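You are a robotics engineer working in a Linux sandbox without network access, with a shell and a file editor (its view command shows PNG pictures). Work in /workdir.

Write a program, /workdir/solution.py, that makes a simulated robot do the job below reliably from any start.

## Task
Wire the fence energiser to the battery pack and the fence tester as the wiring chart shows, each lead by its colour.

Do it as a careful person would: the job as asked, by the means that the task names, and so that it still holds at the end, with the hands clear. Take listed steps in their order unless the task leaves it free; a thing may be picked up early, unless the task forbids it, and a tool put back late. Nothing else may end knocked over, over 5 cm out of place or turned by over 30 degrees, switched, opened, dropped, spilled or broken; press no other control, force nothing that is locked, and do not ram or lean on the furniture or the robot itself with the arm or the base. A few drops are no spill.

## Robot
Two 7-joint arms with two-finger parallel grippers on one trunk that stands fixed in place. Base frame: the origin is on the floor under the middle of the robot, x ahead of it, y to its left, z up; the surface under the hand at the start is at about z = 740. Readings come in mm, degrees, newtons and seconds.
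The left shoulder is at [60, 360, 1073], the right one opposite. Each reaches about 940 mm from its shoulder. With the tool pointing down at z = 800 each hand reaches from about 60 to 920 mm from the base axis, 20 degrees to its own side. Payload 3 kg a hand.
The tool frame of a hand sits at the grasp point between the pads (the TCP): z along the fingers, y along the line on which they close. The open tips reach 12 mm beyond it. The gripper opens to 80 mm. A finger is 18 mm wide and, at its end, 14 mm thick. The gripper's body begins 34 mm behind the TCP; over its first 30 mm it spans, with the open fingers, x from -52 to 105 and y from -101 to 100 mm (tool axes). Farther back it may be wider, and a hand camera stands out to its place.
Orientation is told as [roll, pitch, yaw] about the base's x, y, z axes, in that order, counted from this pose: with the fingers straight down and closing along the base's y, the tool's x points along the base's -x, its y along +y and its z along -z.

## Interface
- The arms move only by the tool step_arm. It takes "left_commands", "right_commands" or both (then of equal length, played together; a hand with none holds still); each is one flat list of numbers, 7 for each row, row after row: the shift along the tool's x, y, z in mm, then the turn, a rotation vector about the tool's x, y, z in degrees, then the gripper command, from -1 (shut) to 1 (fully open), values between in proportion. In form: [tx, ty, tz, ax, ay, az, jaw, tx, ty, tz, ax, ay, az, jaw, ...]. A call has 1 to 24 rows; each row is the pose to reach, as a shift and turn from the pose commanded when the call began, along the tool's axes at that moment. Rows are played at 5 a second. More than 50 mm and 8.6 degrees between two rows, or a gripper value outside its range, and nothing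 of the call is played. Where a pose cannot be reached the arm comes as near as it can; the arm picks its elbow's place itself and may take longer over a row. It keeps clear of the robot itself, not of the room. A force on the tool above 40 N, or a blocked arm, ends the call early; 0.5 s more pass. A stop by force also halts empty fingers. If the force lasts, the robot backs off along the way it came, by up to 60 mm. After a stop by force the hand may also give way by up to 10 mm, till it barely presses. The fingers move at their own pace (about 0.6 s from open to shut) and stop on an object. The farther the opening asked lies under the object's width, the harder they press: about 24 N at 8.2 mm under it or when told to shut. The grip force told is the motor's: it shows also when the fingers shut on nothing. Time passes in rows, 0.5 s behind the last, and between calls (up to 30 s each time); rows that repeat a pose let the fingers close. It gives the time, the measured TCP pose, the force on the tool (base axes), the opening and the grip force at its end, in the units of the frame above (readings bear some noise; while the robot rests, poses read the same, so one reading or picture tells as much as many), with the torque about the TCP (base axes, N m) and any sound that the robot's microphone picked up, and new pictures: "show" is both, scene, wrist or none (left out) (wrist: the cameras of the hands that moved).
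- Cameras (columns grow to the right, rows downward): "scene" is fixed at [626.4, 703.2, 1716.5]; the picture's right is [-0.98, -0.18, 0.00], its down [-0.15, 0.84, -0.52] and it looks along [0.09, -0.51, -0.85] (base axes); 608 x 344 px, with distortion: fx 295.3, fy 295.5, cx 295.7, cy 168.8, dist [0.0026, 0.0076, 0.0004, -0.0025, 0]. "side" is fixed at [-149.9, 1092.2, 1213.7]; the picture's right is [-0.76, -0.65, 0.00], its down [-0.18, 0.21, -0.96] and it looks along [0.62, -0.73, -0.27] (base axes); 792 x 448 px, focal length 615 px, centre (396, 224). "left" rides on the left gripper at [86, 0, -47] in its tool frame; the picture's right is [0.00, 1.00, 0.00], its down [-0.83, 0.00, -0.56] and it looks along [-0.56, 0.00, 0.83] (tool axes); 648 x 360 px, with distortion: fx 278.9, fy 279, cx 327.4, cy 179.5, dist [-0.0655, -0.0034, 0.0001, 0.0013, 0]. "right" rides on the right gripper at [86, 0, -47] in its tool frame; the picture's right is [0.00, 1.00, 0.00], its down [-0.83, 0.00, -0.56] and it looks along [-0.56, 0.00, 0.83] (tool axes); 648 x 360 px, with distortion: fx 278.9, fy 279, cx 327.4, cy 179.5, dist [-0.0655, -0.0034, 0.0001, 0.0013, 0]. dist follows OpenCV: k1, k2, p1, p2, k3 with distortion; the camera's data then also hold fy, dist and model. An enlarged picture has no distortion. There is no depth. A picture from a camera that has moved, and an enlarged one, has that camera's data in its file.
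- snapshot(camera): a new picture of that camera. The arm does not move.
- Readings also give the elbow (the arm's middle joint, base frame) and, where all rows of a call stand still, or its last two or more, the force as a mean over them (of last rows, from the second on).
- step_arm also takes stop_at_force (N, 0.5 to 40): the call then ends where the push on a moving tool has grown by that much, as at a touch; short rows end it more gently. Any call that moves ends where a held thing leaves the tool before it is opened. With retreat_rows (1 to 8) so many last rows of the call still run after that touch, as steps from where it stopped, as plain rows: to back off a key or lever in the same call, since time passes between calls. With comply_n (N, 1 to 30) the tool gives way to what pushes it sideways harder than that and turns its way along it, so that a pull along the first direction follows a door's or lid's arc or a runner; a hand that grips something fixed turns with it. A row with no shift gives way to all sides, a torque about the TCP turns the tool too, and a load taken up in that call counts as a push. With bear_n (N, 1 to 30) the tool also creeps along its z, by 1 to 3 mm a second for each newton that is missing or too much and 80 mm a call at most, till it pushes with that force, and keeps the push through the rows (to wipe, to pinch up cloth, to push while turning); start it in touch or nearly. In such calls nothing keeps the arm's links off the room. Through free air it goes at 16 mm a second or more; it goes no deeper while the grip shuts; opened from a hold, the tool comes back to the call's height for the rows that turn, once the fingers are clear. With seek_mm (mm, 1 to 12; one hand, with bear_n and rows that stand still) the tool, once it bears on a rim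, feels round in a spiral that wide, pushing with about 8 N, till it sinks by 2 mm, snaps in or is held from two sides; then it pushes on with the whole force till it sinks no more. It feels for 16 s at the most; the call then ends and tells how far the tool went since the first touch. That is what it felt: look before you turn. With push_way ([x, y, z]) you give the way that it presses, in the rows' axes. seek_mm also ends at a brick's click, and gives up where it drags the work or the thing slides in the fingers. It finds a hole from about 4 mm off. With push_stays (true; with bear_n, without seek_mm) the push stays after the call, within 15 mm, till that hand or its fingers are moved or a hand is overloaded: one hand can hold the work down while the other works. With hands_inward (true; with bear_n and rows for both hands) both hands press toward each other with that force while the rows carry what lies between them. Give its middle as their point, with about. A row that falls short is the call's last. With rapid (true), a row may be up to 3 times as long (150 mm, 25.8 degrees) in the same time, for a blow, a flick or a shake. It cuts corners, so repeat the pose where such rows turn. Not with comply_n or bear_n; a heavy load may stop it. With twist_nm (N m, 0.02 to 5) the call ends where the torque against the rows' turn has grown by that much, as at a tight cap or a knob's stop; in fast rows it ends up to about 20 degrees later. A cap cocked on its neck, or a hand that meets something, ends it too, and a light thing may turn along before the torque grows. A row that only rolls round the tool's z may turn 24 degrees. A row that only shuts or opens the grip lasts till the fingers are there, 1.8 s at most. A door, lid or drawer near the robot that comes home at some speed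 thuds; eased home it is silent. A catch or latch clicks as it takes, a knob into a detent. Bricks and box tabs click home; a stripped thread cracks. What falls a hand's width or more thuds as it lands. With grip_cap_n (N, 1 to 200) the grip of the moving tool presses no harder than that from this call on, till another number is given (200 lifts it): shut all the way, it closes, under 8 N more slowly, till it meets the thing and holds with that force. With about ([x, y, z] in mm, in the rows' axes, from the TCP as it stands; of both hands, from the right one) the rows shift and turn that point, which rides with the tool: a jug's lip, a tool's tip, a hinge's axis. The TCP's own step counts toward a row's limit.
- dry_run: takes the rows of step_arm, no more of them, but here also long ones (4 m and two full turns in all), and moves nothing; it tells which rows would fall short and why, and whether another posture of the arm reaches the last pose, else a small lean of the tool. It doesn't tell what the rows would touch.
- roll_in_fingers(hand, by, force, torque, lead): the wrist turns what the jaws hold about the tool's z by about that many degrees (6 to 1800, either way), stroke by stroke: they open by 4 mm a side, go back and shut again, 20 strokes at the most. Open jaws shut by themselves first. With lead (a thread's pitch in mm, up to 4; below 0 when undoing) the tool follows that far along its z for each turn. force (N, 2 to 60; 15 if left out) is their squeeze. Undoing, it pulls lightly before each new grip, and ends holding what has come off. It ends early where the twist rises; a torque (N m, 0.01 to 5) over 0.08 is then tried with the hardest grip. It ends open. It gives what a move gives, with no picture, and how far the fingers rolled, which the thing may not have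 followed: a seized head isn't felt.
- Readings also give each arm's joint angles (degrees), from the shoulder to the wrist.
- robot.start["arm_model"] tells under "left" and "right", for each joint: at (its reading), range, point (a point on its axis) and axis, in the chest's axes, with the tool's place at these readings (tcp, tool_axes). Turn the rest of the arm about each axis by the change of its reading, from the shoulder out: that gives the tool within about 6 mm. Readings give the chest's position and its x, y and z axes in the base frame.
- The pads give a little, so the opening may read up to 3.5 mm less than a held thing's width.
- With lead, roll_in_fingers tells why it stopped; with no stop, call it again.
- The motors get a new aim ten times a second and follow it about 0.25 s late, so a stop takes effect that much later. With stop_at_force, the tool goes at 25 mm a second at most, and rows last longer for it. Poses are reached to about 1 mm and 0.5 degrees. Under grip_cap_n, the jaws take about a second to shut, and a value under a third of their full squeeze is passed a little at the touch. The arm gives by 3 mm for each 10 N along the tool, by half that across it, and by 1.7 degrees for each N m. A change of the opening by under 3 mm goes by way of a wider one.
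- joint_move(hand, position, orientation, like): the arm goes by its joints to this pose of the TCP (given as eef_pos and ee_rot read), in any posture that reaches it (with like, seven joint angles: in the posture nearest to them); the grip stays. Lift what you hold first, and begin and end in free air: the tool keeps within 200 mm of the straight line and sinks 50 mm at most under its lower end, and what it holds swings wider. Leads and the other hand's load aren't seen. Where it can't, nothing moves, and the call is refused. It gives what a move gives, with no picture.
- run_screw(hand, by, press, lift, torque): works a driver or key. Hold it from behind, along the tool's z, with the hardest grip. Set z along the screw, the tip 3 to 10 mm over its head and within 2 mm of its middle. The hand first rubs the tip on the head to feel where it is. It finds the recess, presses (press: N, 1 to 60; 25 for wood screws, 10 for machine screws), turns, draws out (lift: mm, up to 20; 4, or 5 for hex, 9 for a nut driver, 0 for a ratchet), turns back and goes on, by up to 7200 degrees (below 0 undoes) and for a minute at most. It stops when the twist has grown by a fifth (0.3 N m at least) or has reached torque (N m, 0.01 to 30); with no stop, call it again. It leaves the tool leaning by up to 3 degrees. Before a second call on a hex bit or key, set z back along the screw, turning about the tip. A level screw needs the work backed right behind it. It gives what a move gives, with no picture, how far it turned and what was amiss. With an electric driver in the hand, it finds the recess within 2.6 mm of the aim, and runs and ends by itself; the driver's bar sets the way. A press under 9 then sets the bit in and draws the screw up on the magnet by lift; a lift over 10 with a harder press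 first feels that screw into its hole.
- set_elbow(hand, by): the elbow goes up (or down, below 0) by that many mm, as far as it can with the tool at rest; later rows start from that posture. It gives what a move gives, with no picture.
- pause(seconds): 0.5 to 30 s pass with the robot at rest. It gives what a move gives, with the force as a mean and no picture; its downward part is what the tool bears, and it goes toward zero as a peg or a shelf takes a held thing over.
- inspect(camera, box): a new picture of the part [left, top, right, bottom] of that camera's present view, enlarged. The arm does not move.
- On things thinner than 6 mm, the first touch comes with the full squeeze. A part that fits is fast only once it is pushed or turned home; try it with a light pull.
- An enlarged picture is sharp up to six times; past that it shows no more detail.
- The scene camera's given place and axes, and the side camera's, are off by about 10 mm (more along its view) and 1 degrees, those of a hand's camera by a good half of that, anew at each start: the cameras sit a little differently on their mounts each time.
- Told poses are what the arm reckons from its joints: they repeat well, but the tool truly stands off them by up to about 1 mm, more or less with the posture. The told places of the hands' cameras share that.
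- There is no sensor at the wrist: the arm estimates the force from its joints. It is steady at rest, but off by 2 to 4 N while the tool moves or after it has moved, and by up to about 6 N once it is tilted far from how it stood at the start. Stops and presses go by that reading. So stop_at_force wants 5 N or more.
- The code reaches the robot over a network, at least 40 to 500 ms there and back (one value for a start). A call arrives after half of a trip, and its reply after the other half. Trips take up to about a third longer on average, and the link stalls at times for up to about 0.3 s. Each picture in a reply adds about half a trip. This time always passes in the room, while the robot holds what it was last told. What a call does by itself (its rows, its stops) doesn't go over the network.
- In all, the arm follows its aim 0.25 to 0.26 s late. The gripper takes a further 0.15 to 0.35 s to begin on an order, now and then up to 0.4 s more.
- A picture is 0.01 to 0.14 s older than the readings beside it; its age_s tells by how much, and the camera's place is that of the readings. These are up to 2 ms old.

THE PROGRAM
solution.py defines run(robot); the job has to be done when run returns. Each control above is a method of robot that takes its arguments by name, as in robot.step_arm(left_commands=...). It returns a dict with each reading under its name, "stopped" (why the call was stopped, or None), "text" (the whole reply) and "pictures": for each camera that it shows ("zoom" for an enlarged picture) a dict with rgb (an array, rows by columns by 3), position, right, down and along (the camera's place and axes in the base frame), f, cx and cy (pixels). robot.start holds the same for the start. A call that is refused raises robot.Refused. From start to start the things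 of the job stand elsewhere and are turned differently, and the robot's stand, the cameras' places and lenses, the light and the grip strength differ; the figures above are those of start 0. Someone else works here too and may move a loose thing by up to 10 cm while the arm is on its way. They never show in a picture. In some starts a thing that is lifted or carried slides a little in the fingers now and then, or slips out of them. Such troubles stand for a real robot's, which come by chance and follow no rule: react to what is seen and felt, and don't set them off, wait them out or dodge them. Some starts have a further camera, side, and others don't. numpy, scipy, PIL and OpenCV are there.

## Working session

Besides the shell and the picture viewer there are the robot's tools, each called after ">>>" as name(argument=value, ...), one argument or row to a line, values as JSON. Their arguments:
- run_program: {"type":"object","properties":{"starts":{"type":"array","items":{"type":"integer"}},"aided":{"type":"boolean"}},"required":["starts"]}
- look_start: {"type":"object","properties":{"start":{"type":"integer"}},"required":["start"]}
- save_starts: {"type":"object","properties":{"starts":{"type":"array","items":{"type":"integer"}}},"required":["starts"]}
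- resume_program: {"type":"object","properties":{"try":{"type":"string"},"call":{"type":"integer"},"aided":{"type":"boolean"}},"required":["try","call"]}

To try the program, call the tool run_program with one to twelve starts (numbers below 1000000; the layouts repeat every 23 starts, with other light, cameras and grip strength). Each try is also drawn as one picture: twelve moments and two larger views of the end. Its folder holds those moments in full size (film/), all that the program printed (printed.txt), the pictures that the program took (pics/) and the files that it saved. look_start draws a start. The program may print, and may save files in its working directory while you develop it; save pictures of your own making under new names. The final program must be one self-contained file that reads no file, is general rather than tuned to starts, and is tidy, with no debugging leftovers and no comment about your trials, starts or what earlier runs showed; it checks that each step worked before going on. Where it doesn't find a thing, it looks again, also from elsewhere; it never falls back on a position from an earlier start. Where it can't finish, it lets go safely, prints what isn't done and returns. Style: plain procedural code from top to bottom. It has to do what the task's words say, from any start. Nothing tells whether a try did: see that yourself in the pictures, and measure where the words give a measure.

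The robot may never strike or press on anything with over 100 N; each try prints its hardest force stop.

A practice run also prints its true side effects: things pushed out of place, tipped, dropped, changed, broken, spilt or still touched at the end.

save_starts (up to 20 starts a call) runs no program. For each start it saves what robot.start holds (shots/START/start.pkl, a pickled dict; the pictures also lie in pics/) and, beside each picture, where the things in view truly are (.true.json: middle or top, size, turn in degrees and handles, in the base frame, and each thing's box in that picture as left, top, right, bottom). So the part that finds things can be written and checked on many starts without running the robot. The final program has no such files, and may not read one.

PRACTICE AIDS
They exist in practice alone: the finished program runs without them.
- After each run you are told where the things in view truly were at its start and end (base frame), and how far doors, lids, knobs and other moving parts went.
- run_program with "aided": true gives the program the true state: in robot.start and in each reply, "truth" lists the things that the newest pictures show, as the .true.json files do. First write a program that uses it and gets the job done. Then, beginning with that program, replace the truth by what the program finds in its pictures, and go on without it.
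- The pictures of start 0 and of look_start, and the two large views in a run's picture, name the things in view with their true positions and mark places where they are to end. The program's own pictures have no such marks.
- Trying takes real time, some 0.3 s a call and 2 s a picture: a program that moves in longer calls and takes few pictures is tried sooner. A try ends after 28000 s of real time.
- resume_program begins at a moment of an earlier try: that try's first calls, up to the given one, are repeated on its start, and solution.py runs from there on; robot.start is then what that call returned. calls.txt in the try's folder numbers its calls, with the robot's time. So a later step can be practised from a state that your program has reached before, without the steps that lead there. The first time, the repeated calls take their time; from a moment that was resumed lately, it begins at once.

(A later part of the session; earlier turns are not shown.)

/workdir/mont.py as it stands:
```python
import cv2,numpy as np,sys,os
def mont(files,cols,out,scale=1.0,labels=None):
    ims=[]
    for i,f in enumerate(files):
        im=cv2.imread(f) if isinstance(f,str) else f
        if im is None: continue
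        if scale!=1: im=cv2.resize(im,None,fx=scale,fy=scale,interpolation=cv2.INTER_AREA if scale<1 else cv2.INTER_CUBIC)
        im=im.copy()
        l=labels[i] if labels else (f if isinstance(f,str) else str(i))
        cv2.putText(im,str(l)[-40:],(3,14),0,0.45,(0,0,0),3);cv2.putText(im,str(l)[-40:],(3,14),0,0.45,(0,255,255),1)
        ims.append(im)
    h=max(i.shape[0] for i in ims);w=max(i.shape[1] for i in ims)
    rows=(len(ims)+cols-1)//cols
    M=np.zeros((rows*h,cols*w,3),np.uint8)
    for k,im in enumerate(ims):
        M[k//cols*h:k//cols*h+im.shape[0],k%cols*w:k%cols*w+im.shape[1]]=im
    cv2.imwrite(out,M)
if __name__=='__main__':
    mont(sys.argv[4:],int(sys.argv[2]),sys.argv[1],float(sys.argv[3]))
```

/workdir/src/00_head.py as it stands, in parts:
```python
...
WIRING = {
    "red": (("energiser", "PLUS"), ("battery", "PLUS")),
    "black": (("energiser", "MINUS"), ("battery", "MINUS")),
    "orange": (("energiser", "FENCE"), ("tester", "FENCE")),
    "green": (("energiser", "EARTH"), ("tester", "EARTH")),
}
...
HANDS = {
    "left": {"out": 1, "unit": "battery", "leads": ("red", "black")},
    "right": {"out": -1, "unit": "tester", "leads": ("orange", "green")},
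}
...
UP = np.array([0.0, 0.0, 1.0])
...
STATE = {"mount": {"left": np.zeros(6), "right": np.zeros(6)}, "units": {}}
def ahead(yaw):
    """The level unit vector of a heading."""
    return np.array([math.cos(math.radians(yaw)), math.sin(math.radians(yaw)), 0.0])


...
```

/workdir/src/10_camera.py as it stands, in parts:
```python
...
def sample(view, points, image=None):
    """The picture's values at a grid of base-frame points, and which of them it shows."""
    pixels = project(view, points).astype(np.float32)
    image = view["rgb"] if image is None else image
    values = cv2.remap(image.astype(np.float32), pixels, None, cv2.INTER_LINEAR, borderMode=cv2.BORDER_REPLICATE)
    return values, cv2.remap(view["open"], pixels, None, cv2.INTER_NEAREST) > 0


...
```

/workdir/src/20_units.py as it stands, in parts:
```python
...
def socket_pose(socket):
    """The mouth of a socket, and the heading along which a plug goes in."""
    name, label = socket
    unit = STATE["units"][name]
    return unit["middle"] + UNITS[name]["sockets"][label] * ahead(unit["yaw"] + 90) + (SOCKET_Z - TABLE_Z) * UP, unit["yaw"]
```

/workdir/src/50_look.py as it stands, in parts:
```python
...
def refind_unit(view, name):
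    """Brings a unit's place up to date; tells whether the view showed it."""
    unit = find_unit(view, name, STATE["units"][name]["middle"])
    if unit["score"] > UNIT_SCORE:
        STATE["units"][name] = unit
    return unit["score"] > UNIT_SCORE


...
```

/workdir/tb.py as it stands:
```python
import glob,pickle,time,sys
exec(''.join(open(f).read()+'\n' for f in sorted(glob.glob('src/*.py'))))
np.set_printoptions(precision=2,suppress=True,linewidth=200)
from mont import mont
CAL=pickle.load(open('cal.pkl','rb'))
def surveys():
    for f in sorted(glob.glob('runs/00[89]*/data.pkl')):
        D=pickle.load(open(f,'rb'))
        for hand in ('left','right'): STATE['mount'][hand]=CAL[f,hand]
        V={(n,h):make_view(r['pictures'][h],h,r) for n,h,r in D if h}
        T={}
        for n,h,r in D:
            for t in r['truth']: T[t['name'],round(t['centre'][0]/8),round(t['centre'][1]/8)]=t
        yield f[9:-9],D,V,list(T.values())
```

View /workdir/v/a.png

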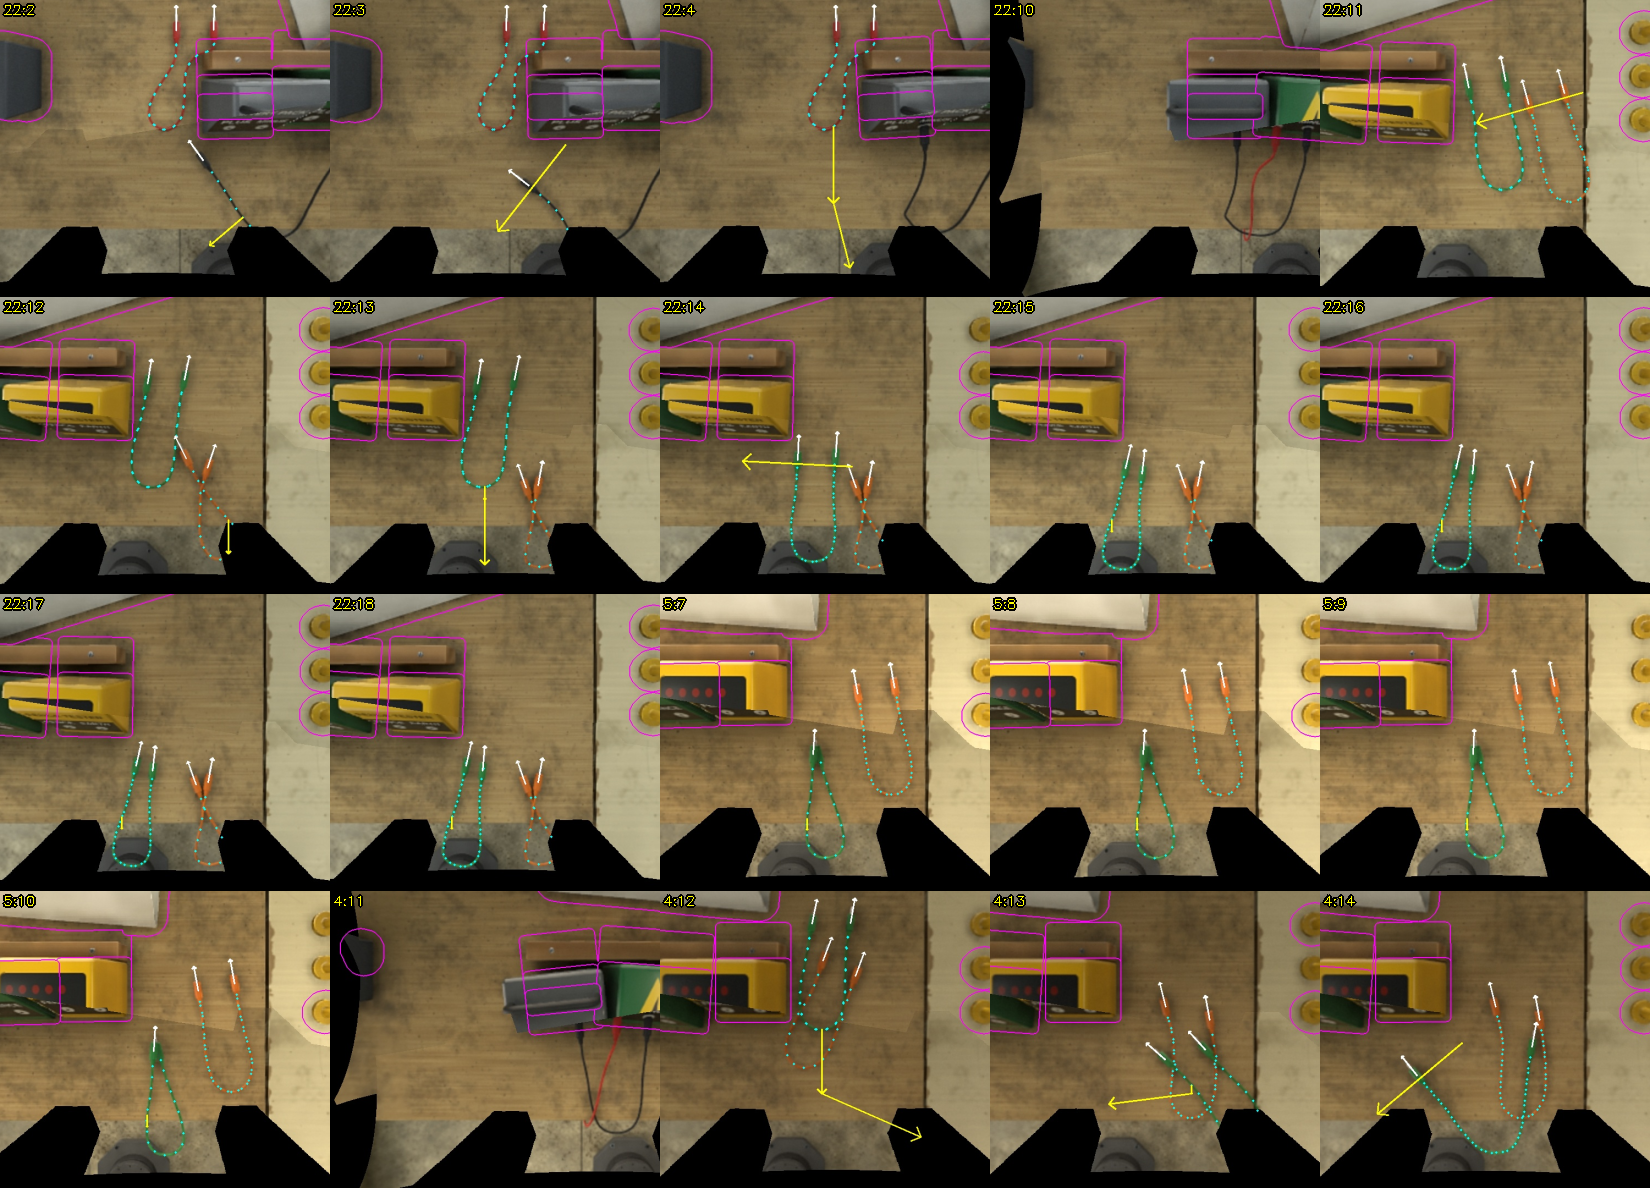

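```bash
cd /workdir && for s in 22 5 4 3; do grep -B3 -m2 PLUGFAIL runs/010_start$s/log.txt | cut -c1-150; done; cat > vw.py <<'EOF'
import sys
exec(open('tb.py').read())
def load(run,s): return pickle.load(open(f'runs/{run}_start{s}/views.pkl','rb'))
if __name__=='__main__':
    ims=[];L=[]
    for a in sys.argv[2:]:
        s,cs=a.split(':'); D=load(sys.argv[1],s)
        for c in cs.split(','):
            d=min(D,key=lambda d:abs(d['call']-int(c))); ims.append(d['view']['rgb'][...,::-1]);L.append(f"{s}:{d['call']}")
    mont(ims,min(3,len(ims)),'v/a.png',0.9,L)
EOF
python - <<'EOF'
from vw import *
ims=[];L=[]
for s in (1,22):
    for d in load('010',s):
        if 'plug_in' in d['by']: ims.append(d['view']['rgb'][...,::-1]);L.append(f"{s}:{d['call']}")
mont(ims[:5]+ims[-4:],3,'v/a.png',0.9,L[:5]+L[-4:])
for d in load('010',1):
    if 'plug_in' in d['by']: print(d['call'],d['view']['tool'][0],[t for t in d['truth'] if 'plug' in t['name'] and t['centre'][2]>790])
EOF
```

```text
      #176 r [638.1, -78.1, 815.9] [0.1, 35.2, 177.7] F [0.8, -0.9, -1.7] w 11.6 q [63, 43, -38, 122, -17, -7, -119]   
      #177 r [626.3, 50.3, 816.2] [0.2, 35.0, 176.2] F [0.1, -0.5, -1.6] w 11.6 q [71, 49, -36, 108, -10, 7, -114]   
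 382.2   unit energiser [781.6  85.3] -6.6 0.42
 382.2 PLUGFAIL ('energiser', 'FENCE')
--
 528.0   picked [ 670.4 -162.   755.2   -4.    42.     0. ]
      #246 r [629.1, 99.0, 815.2] [0.1, 42.0, 176.2] F [1.0, 0.1, -1.7] w 11.9 q [46, 45, -7, 95, -72, 25, -69]   
 532.4   unit energiser [809.9 162.4] -8.0 0.37
 532.4 PLUGFAIL ('energiser', 'EARTH')
      #135 r [707.1, 67.7, 789.5] [3.3, 35.1, -178.1] F [1.7, 4.5, 0.4] w 12.0 q [59, 60, -30, 87, -6, 13, -125]   
      #136 r [648.6, 73.5, 815.5] [-0.1, 35.0, 179.1] F [0.9, -0.4, -0.9] w 12.0 q [67, 51, -33, 101, -8, 8, -120]   
 305.4   unit energiser [785.3  42. ] 0.4 0.48
 305.4 PLUGFAIL ('energiser', 'EARTH')
      #217 r [633.0, 95.6, 817.2] [0.1, 35.5, 176.3] F [1.9, 0.2, 2.3] w 12.1 q [73, 53, -36, 100, -4, 12, -117]   
      #218 r [633.0, 95.6, 817.0] [0.1, 35.5, 175.9] F [1.4, 1.0, 2.0] w 12.1 q [73, 53, -36, 99, -4, 12, -117]   
 479.7   unit energiser [779.9 152.1] -7.0 0.48
 479.7 PLUGFAIL ('energiser', 'EARTH')
--
 513.8   picked [654.6 -92.2 755.2  -2.   35.    0. ]
      #236 r [633.0, 96.5, 816.5] [-0.2, 35.3, 175.6] F [1.8, 0.8, 3.2] w 12.1 q [72, 53, -36, 99, -4, 12, -116]   
 517.5   unit energiser [780.  150.9] -7.0 0.48
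 517.5 PLUGFAIL ('energiser', 'EARTH')
49 [646.8 223.2 815.8] [{'name': 'red plug', 'centre': [657.0, 224.0, 807.0], 'size': [13.0, 13.0, 54.0], 'yaw': -90.0, 'tilt': 90, 'foot_top_z': [800.0, 815.0]}]
69 [647.6 356.  815.4] [{'name': 'red plug', 'centre': [659.0, 356.0, 807.0], 'size': [13.0, 13.0, 54.0], 'yaw': -90.0, 'tilt': 90, 'foot_top_z': [799.0, 814.0]}]
108 [647.6 175.4 816. ] [{'name': 'black plug', 'centre': [659.0, 175.0, 807.0], 'size': [13.0, 13.0, 54.0], 'yaw': -90.0, 'tilt': 90, 'foot_top_z': [800.0, 814.0]}]
128 [647.7 301.1 816. ] [{'name': 'black plug', 'centre': [659.0, 302.0, 807.0], 'size': [13.0, 13.0, 54.0], 'yaw': -90.0, 'tilt': 90, 'foot_top_z': [800.0, 815.0]}]
183 [650.2 125.8 817.8] [{'name': 'green plug', 'centre': [658.0, 125.0, 807.0], 'size': [13.0, 13.0, 54.0], 'yaw': -91.0, 'tilt': 90, 'foot_top_z': [800.0, 814.0]}]
202 [649.5 -57.  816.1] [{'name': 'green plug', 'centre': [659.0, -57.0, 808.0], 'size': [13.0, 13.0, 54.0], 'yaw': -90.0, 'tilt': 94, 'foot_top_z': [798.0, 817.0]}]
208 [648.3 -57.6 815.8] [{'name': 'green plug', 'centre': [658.0, -58.0, 807.0], 'size': [13.0, 13.0, 54.0], 'yaw': -90.0, 'tilt': 94, 'foot_top_z': [798.0, 816.0]}]
227 [650.3  73.6 815.3] [{'name': 'orange plug', 'centre': [659.0, 73.0, 807.0], 'size': [13.0, 13.0, 54.0], 'yaw': -91.0, 'tilt': 90, 'foot_top_z': [799.0, 814.0]}]
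247 [649.4  -5.9 816. ] [{'name': 'orange plug', 'centre': [659.0, -6.0, 807.0], 'size': [13.0, 13.0, 54.0], 'yaw': -90.0, 'tilt': 90, 'foot_top_z': [799.0, 815.0]}]
252 [649.1  -5.9 817. ] [{'name': 'orange plug', 'centre': [658.0, -6.0, 808.0], 'size': [13.0, 13.0, 54.0], 'yaw': -90.0, 'tilt': 90, 'foot_top_z': [800.0, 816.0]}]
274 [649.2  -6.4 816. ] [{'name': 'orange plug', 'centre': [658.0, -6.0, 807.0], 'size': [13.0, 13.0, 54.0], 'yaw': -91.0, 'tilt': 90, 'foot_top_z': [799.0, 814.0]}]
```

View /workdir/v/a.png

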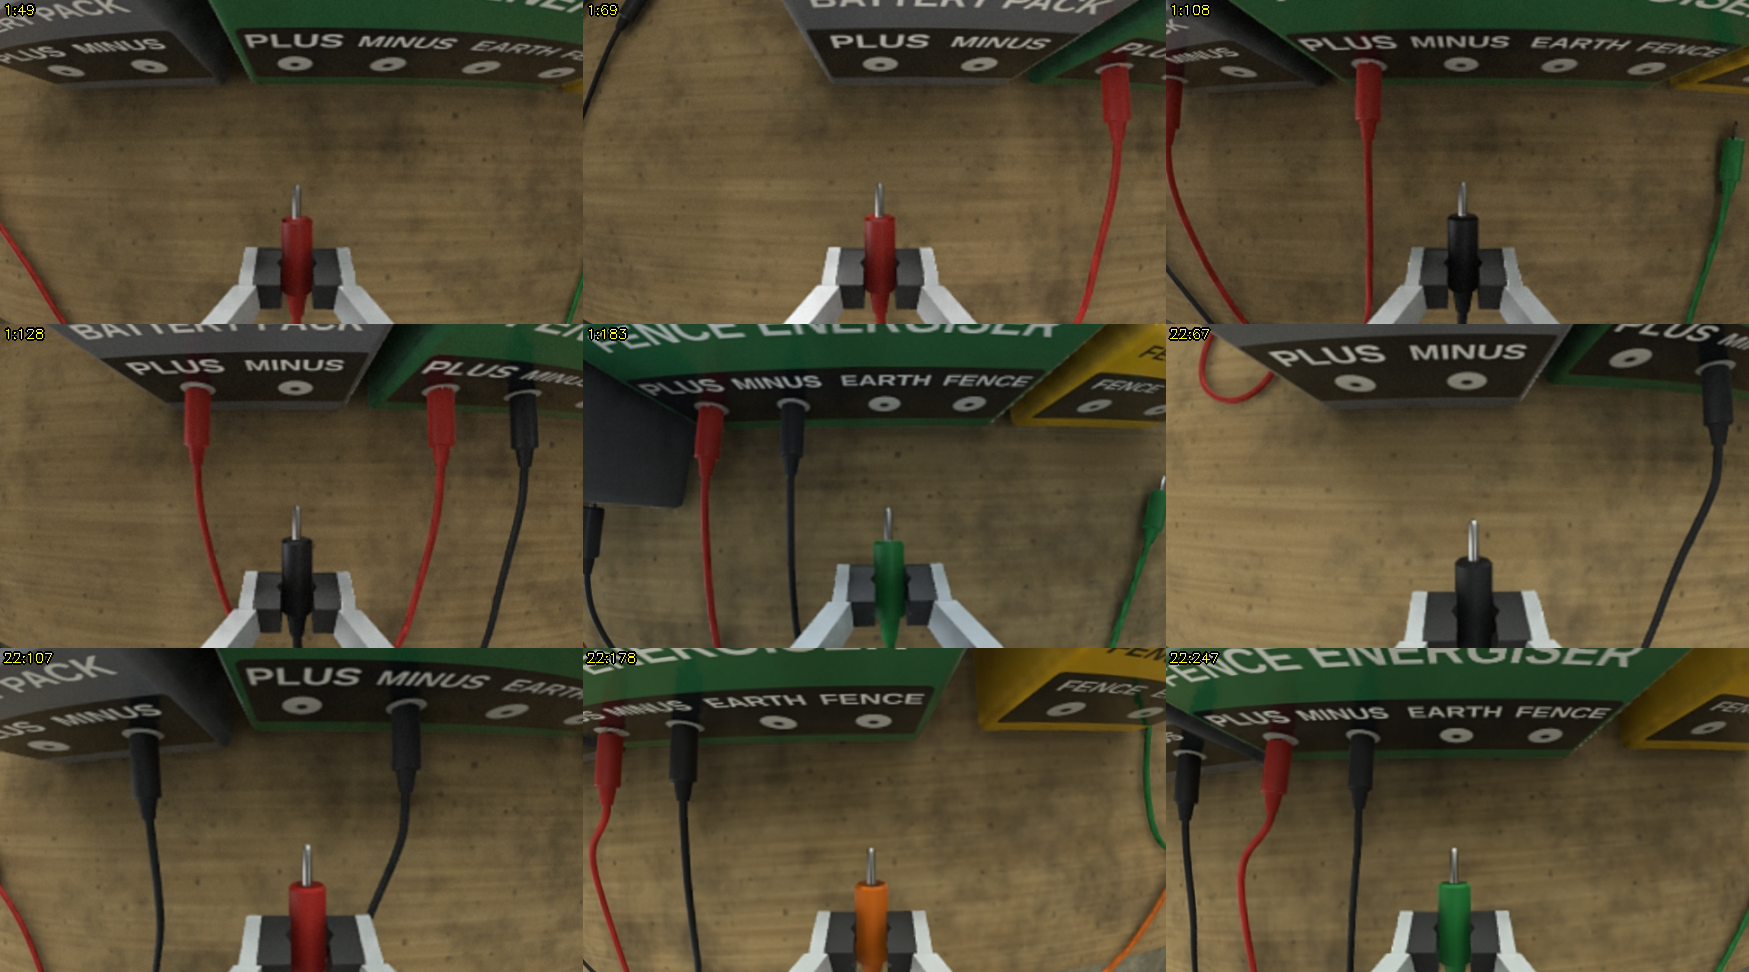

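```bash
cd /workdir && for s in 0 1 3 4 5 22; do echo == $s; grep -B1 -E '\]$' runs/010_start$s/log.txt | grep '#' | grep -B1 -E ' \[[-0-9.]+, [-0-9.]+, [-0-9.]+\]$' | grep -v '^--' | sed 's/STOP stopped in row.*two sides; the commanded pose is now the measured one/SANK/; s/^ *//; s/, /,/g' | cut -c1-150 | awk 'NR%2==1{printf "%s %s %s %s -> ",$1,$2,$3,$4} NR%2==0{$1="";$2="";print}'; done; python - <<'EOF'
from vw import *
for d in load('010',1):
    if d['call'] in (128,137,202,208,247,252,274): print(d['call'],[(t['name'],t['centre'],t['yaw']) for t in d['truth'] if t['name'] in ('battery pack','fence tester')])
EOF
```

```text
== 0
#33 l [702.3,124.8,788.4] [0.0,35.1,179.7] ->   [724.1,125.6,788.5] [-0.6,34.1,179.8] F [3.0,0.1,-1.1] w 11.7 q [-24,61,49,100,-108,38,-90] SANK HEARD snap [6.8,0.1,0.0]
#52 l [701.6,252.8,788.2] [0.3,34.9,-179.8] ->   [721.7,253.1,789.0] [-0.1,34.2,-179.8] F [-2.0,-0.8,0.3] w 12.2 q [-19,46,24,104,-105,14,-85] SANK HEARD snap [6.3,-0.1,0.3]
#90 l [702.5,174.8,788.6] [-0.1,35.1,179.5] ->   [723.0,174.5,788.8] [-0.4,34.1,179.7] F [-2.3,0.2,-1.1] w 12.0 q [-33,63,53,104,-112,39,-93] SANK HEARD snap [6.3,-0.1,0.5]
== 1
#51 l [701.2,222.6,788.7] [-0.1,35.0,179.9] ->   [722.6,224.4,788.9] [-0.5,33.9,179.9] F [-3.8,4.5,-2.8] w 11.9 q [-40,63,55,106,-114,37,-96] SANK HEARD snap [7.3,0.4,0.4]
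#71 l [700.8,355.2,788.4] [-0.1,35.1,-179.9] ->   [722.1,355.4,788.4] [1.1,34.6,-179.6] F [-3.3,1.8,-2.6] w 11.9 q [-33,48,28,104,-110,9,-92] SANK HEARD snap [7.0,0.4,-0.3]
#110 l [701.5,175.0,788.8] [-0.1,35.1,179.8] ->   [721.4,175.7,789.1] [-0.6,34.2,179.6] F [-2.2,4.5,-1.4] w 11.6 q [-40,71,62,105,-118,47,-97] SANK HEARD snap [9.3,0.0,0.4]
#130 l [701.8,301.4,787.9] [0.0,35.0,-179.8] ->   [721.1,302.6,791.8] [2.0,34.4,-178.1] F [-8.6,12.2,-10.5] w 11.6 q [-40,54,43,107,-111,22,-93] [5.8,0.2,3.2]
#185 r [703.4,124.8,790.1] [-0.1,42.3,179.1] ->   [726.3,123.9,791.5] [2.1,40.7,-179.2] F [-1.0,-1.1,1.3] w 11.9 q [28,65,15,66,-75,35,-89] SANK HEARD snap [7.7,-0.8,1.2]
#204 r [702.3,-57.4,788.8] [-0.1,34.8,179.7] ->   [719.5,-56.4,787.6] [0.1,34.0,179.9] F [2.3,-0.7,0.3] w 11.9 q [20,48,1,95,-73,13,-89] SANK [5.7,0.0,0.5]
#210 r [703.0,-57.5,788.4] [0.2,35.0,180.0] ->   [723.6,-56.6,788.6] [0.3,33.2,-179.9] F [-1.0,1.0,0.4] w 11.9 q [19,48,3,94,-70,14,-93] SANK HEARD snap [9.3,0.0,1.1]
#229 r [703.2,73.0,788.1] [0.2,35.0,179.9] ->   [725.6,74.4,789.8] [-0.1,33.7,179.2] F [-1.3,-0.7,0.7] w 11.6 q [34,58,-1,77,-49,22,-103] SANK HEARD snap [7.8,0.3,0.9]
#276 r [703.1,-5.8,788.6] [0.1,35.0,-179.5] ->   [723.9,-4.1,789.5] [0.3,34.2,-179.3] F [-2.2,0.6,2.7] w 11.9 q [34,52,-10,91,-50,11,-102] SANK HEARD snap [7.2,0.5,0.2]
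== 3
#33 l [701.8,125.0,788.7] [0.0,35.0,180.0] ->   [723.2,125.0,789.0] [0.1,34.3,-179.9] F [0.4,-1.9,-1.6] w 11.9 q [-25,61,50,100,-109,38,-90] SANK HEARD snap [6.8,0.1,0.3]
#99 l [702.2,252.3,786.9] [-0.1,35.0,179.8] ->   [721.1,252.3,789.2] [0.0,33.3,-179.8] F [1.1,0.0,-3.3] w 12.1 q [-31,52,39,106,-106,23,-92] SANK HEARD snap [13.6,0.1,1.4]
#149 l [702.7,173.4,788.0] [0.0,34.9,180.0] ->   [722.7,173.6,789.3] [0.1,34.1,-179.5] F [-1.1,-0.2,-1.8] w 12.1 q [-39,71,61,105,-117,46,-96] SANK HEARD snap [9.5,0.0,0.5]
== 4
#67 l [701.3,126.2,788.6] [0.0,35.2,-179.9] ->   [722.6,125.9,789.3] [0.2,33.9,-179.6] F [-1.1,-0.5,-1.3] w 12.1 q [-38,82,70,103,-123,58,-100] SANK HEARD snap [10.0,0.4,0.4]
#87 l [686.6,249.1,788.4] [-0.3,35.0,-174.0] ->   [707.3,250.8,789.7] [-0.6,33.8,-174.3] F [-1.4,0.1,-0.1] w 12.1 q [-46,65,59,111,-117,44,-92] SANK HEARD snap [5.9,0.4,0.6]
#122 l [702.2,176.0,788.4] [0.1,35.0,179.7] ->   [723.2,175.5,788.8] [0.2,34.4,179.5] F [-1.7,-1.3,2.1] w 11.9 q [-16,50,31,102,-103,22,-86] SANK HEARD snap [5.9,0.0,0.0]
== 5
#33 l [701.9,125.2,788.5] [-0.1,35.0,180.0] ->   [722.9,125.9,788.3] [-0.5,33.6,-179.4] F [-0.1,0.8,-0.7] w 12.0 q [-24,61,49,100,-107,39,-90] SANK HEARD snap [9.3,-0.3,0.7]
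#52 l [699.5,256.9,788.4] [-0.2,42.1,178.5] ->   [719.9,256.9,788.8] [0.0,41.0,179.0] F [-2.8,0.4,-0.2] w 12.0 q [-16,45,22,103,-128,13,-62] SANK HEARD snap [6.3,0.1,0.4]
#90 l [702.0,175.2,788.7] [0.1,34.9,-179.9] ->   [723.9,175.5,788.1] [0.0,32.8,-179.6] F [-2.4,-0.1,0.0] w 12.0 q [-37,68,59,104,-113,44,-97] SANK HEARD snap [14.2,1.0,0.2]
#110 l [700.9,309.1,787.9] [0.0,34.9,178.8] ->   [720.7,309.1,789.6] [-0.5,33.6,179.0] F [-2.1,0.2,-0.1] w 12.0 q [-39,53,41,107,-109,21,-97] SANK HEARD snap [12.4,0.0,1.3]
#133 r [702.5,73.4,788.3] [0.2,35.1,179.8] ->   [723.9,73.0,790.4] [3.0,35.1,-177.8] F [-5.5,9.1,-0.1] w 12.0 q [56,62,-28,82,-6,15,-127] [7.2,-1.0,1.7]
== 22
#33 l [702.1,125.0,788.8] [0.0,35.0,-180.0] ->   [723.8,127.6,788.0] [0.0,34.1,179.5] F [-0.4,-1.6,-3.8] w 11.6 q [-23,60,47,100,-107,36,-90] SANK HEARD snap [6.9,1.7,-0.4]
#69 l [689.1,253.0,788.2] [0.2,35.0,-179.0] ->   [711.3,250.9,788.4] [0.4,34.4,-178.5] F [-1.6,-2.1,-4.3] w 11.9 q [-4,42,7,104,-106,6,-74] SANK HEARD snap [8.2,-3.4,0.5]
#109 l [703.0,175.2,788.3] [0.0,35.0,179.8] ->   [724.4,175.7,789.2] [-0.8,34.2,179.7] F [-2.0,1.3,-3.0] w 11.9 q [-29,59,48,103,-109,35,-91] SANK HEARD snap [6.2,-0.1,0.4]
128 [('battery pack', [796.0, 329.0, 811.0], -90.0), ('fence tester', [795.0, -30.0, 795.0], -90.0)]
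137 [('battery pack', [745.0, 321.0, 811.0], -96.0), ('fence tester', [795.0, -30.0, 795.0], -90.0)]
202 [('fence tester', [795.0, -30.0, 795.0], -90.0), ('battery pack', [745.0, 321.0, 811.0], -96.0)]
208 [('fence tester', [796.0, -30.0, 795.0], -90.0), ('battery pack', [745.0, 321.0, 811.0], -96.0)]
247 [('fence tester', [796.0, -30.0, 795.0], -90.0), ('battery pack', [745.0, 321.0, 811.0], -96.0)]
252 [('fence tester', [796.0, -30.0, 795.0], -90.0), ('battery pack', [745.0, 321.0, 811.0], -96.0)]
274 [('fence tester', [796.0, -30.0, 795.0], -90.0), ('battery pack', [745.0, 321.0, 811.0], -96.0)]
```

```bash
cd /workdir && cat >> src/20_units.py <<'EOF'

def ring_shown(view, socket):
    """The share of a socket's pale ring that is in sight; a plug hides the more of it the deeper it sits."""
    mouth, yaw = socket_pose(socket)
    up, across = np.mgrid[-14:14.1:0.5, -14:14.1:0.5]
    image, seen = sample(view, mouth + up[..., None] * UP + across[..., None] * ahead(yaw + 90))
    return image, seen
EOF
python - <<'EOF'
from vw import *
ims=[];L=[]
for s,pick in ((1,(3,5,6,-1)),(5,(5,)),(4,(6,))):
    D=[d for d in load('010',s) if 'look_at_sockets' in d['by']]
    for k in pick:
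        d=D[k]; STATE.update(d['state']); h=d['view']['hand']
        for n in ('energiser',HANDS[h]['unit']): refind_unit(d['view'],n)
        for c in HANDS[h]['leads']:
            for so in WIRING[c]:
                im,_=ring_shown(d['view'],so); ims.append(np.ascontiguousarray(im[::-1,::-1,::-1]).astype(np.uint8)); L.append(f"{s}:{d['call']} {so[0][0]}{so[1][0]}")
mont(ims,8,'v/a.png',3,L)
EOF
```

```text
(no output)
```

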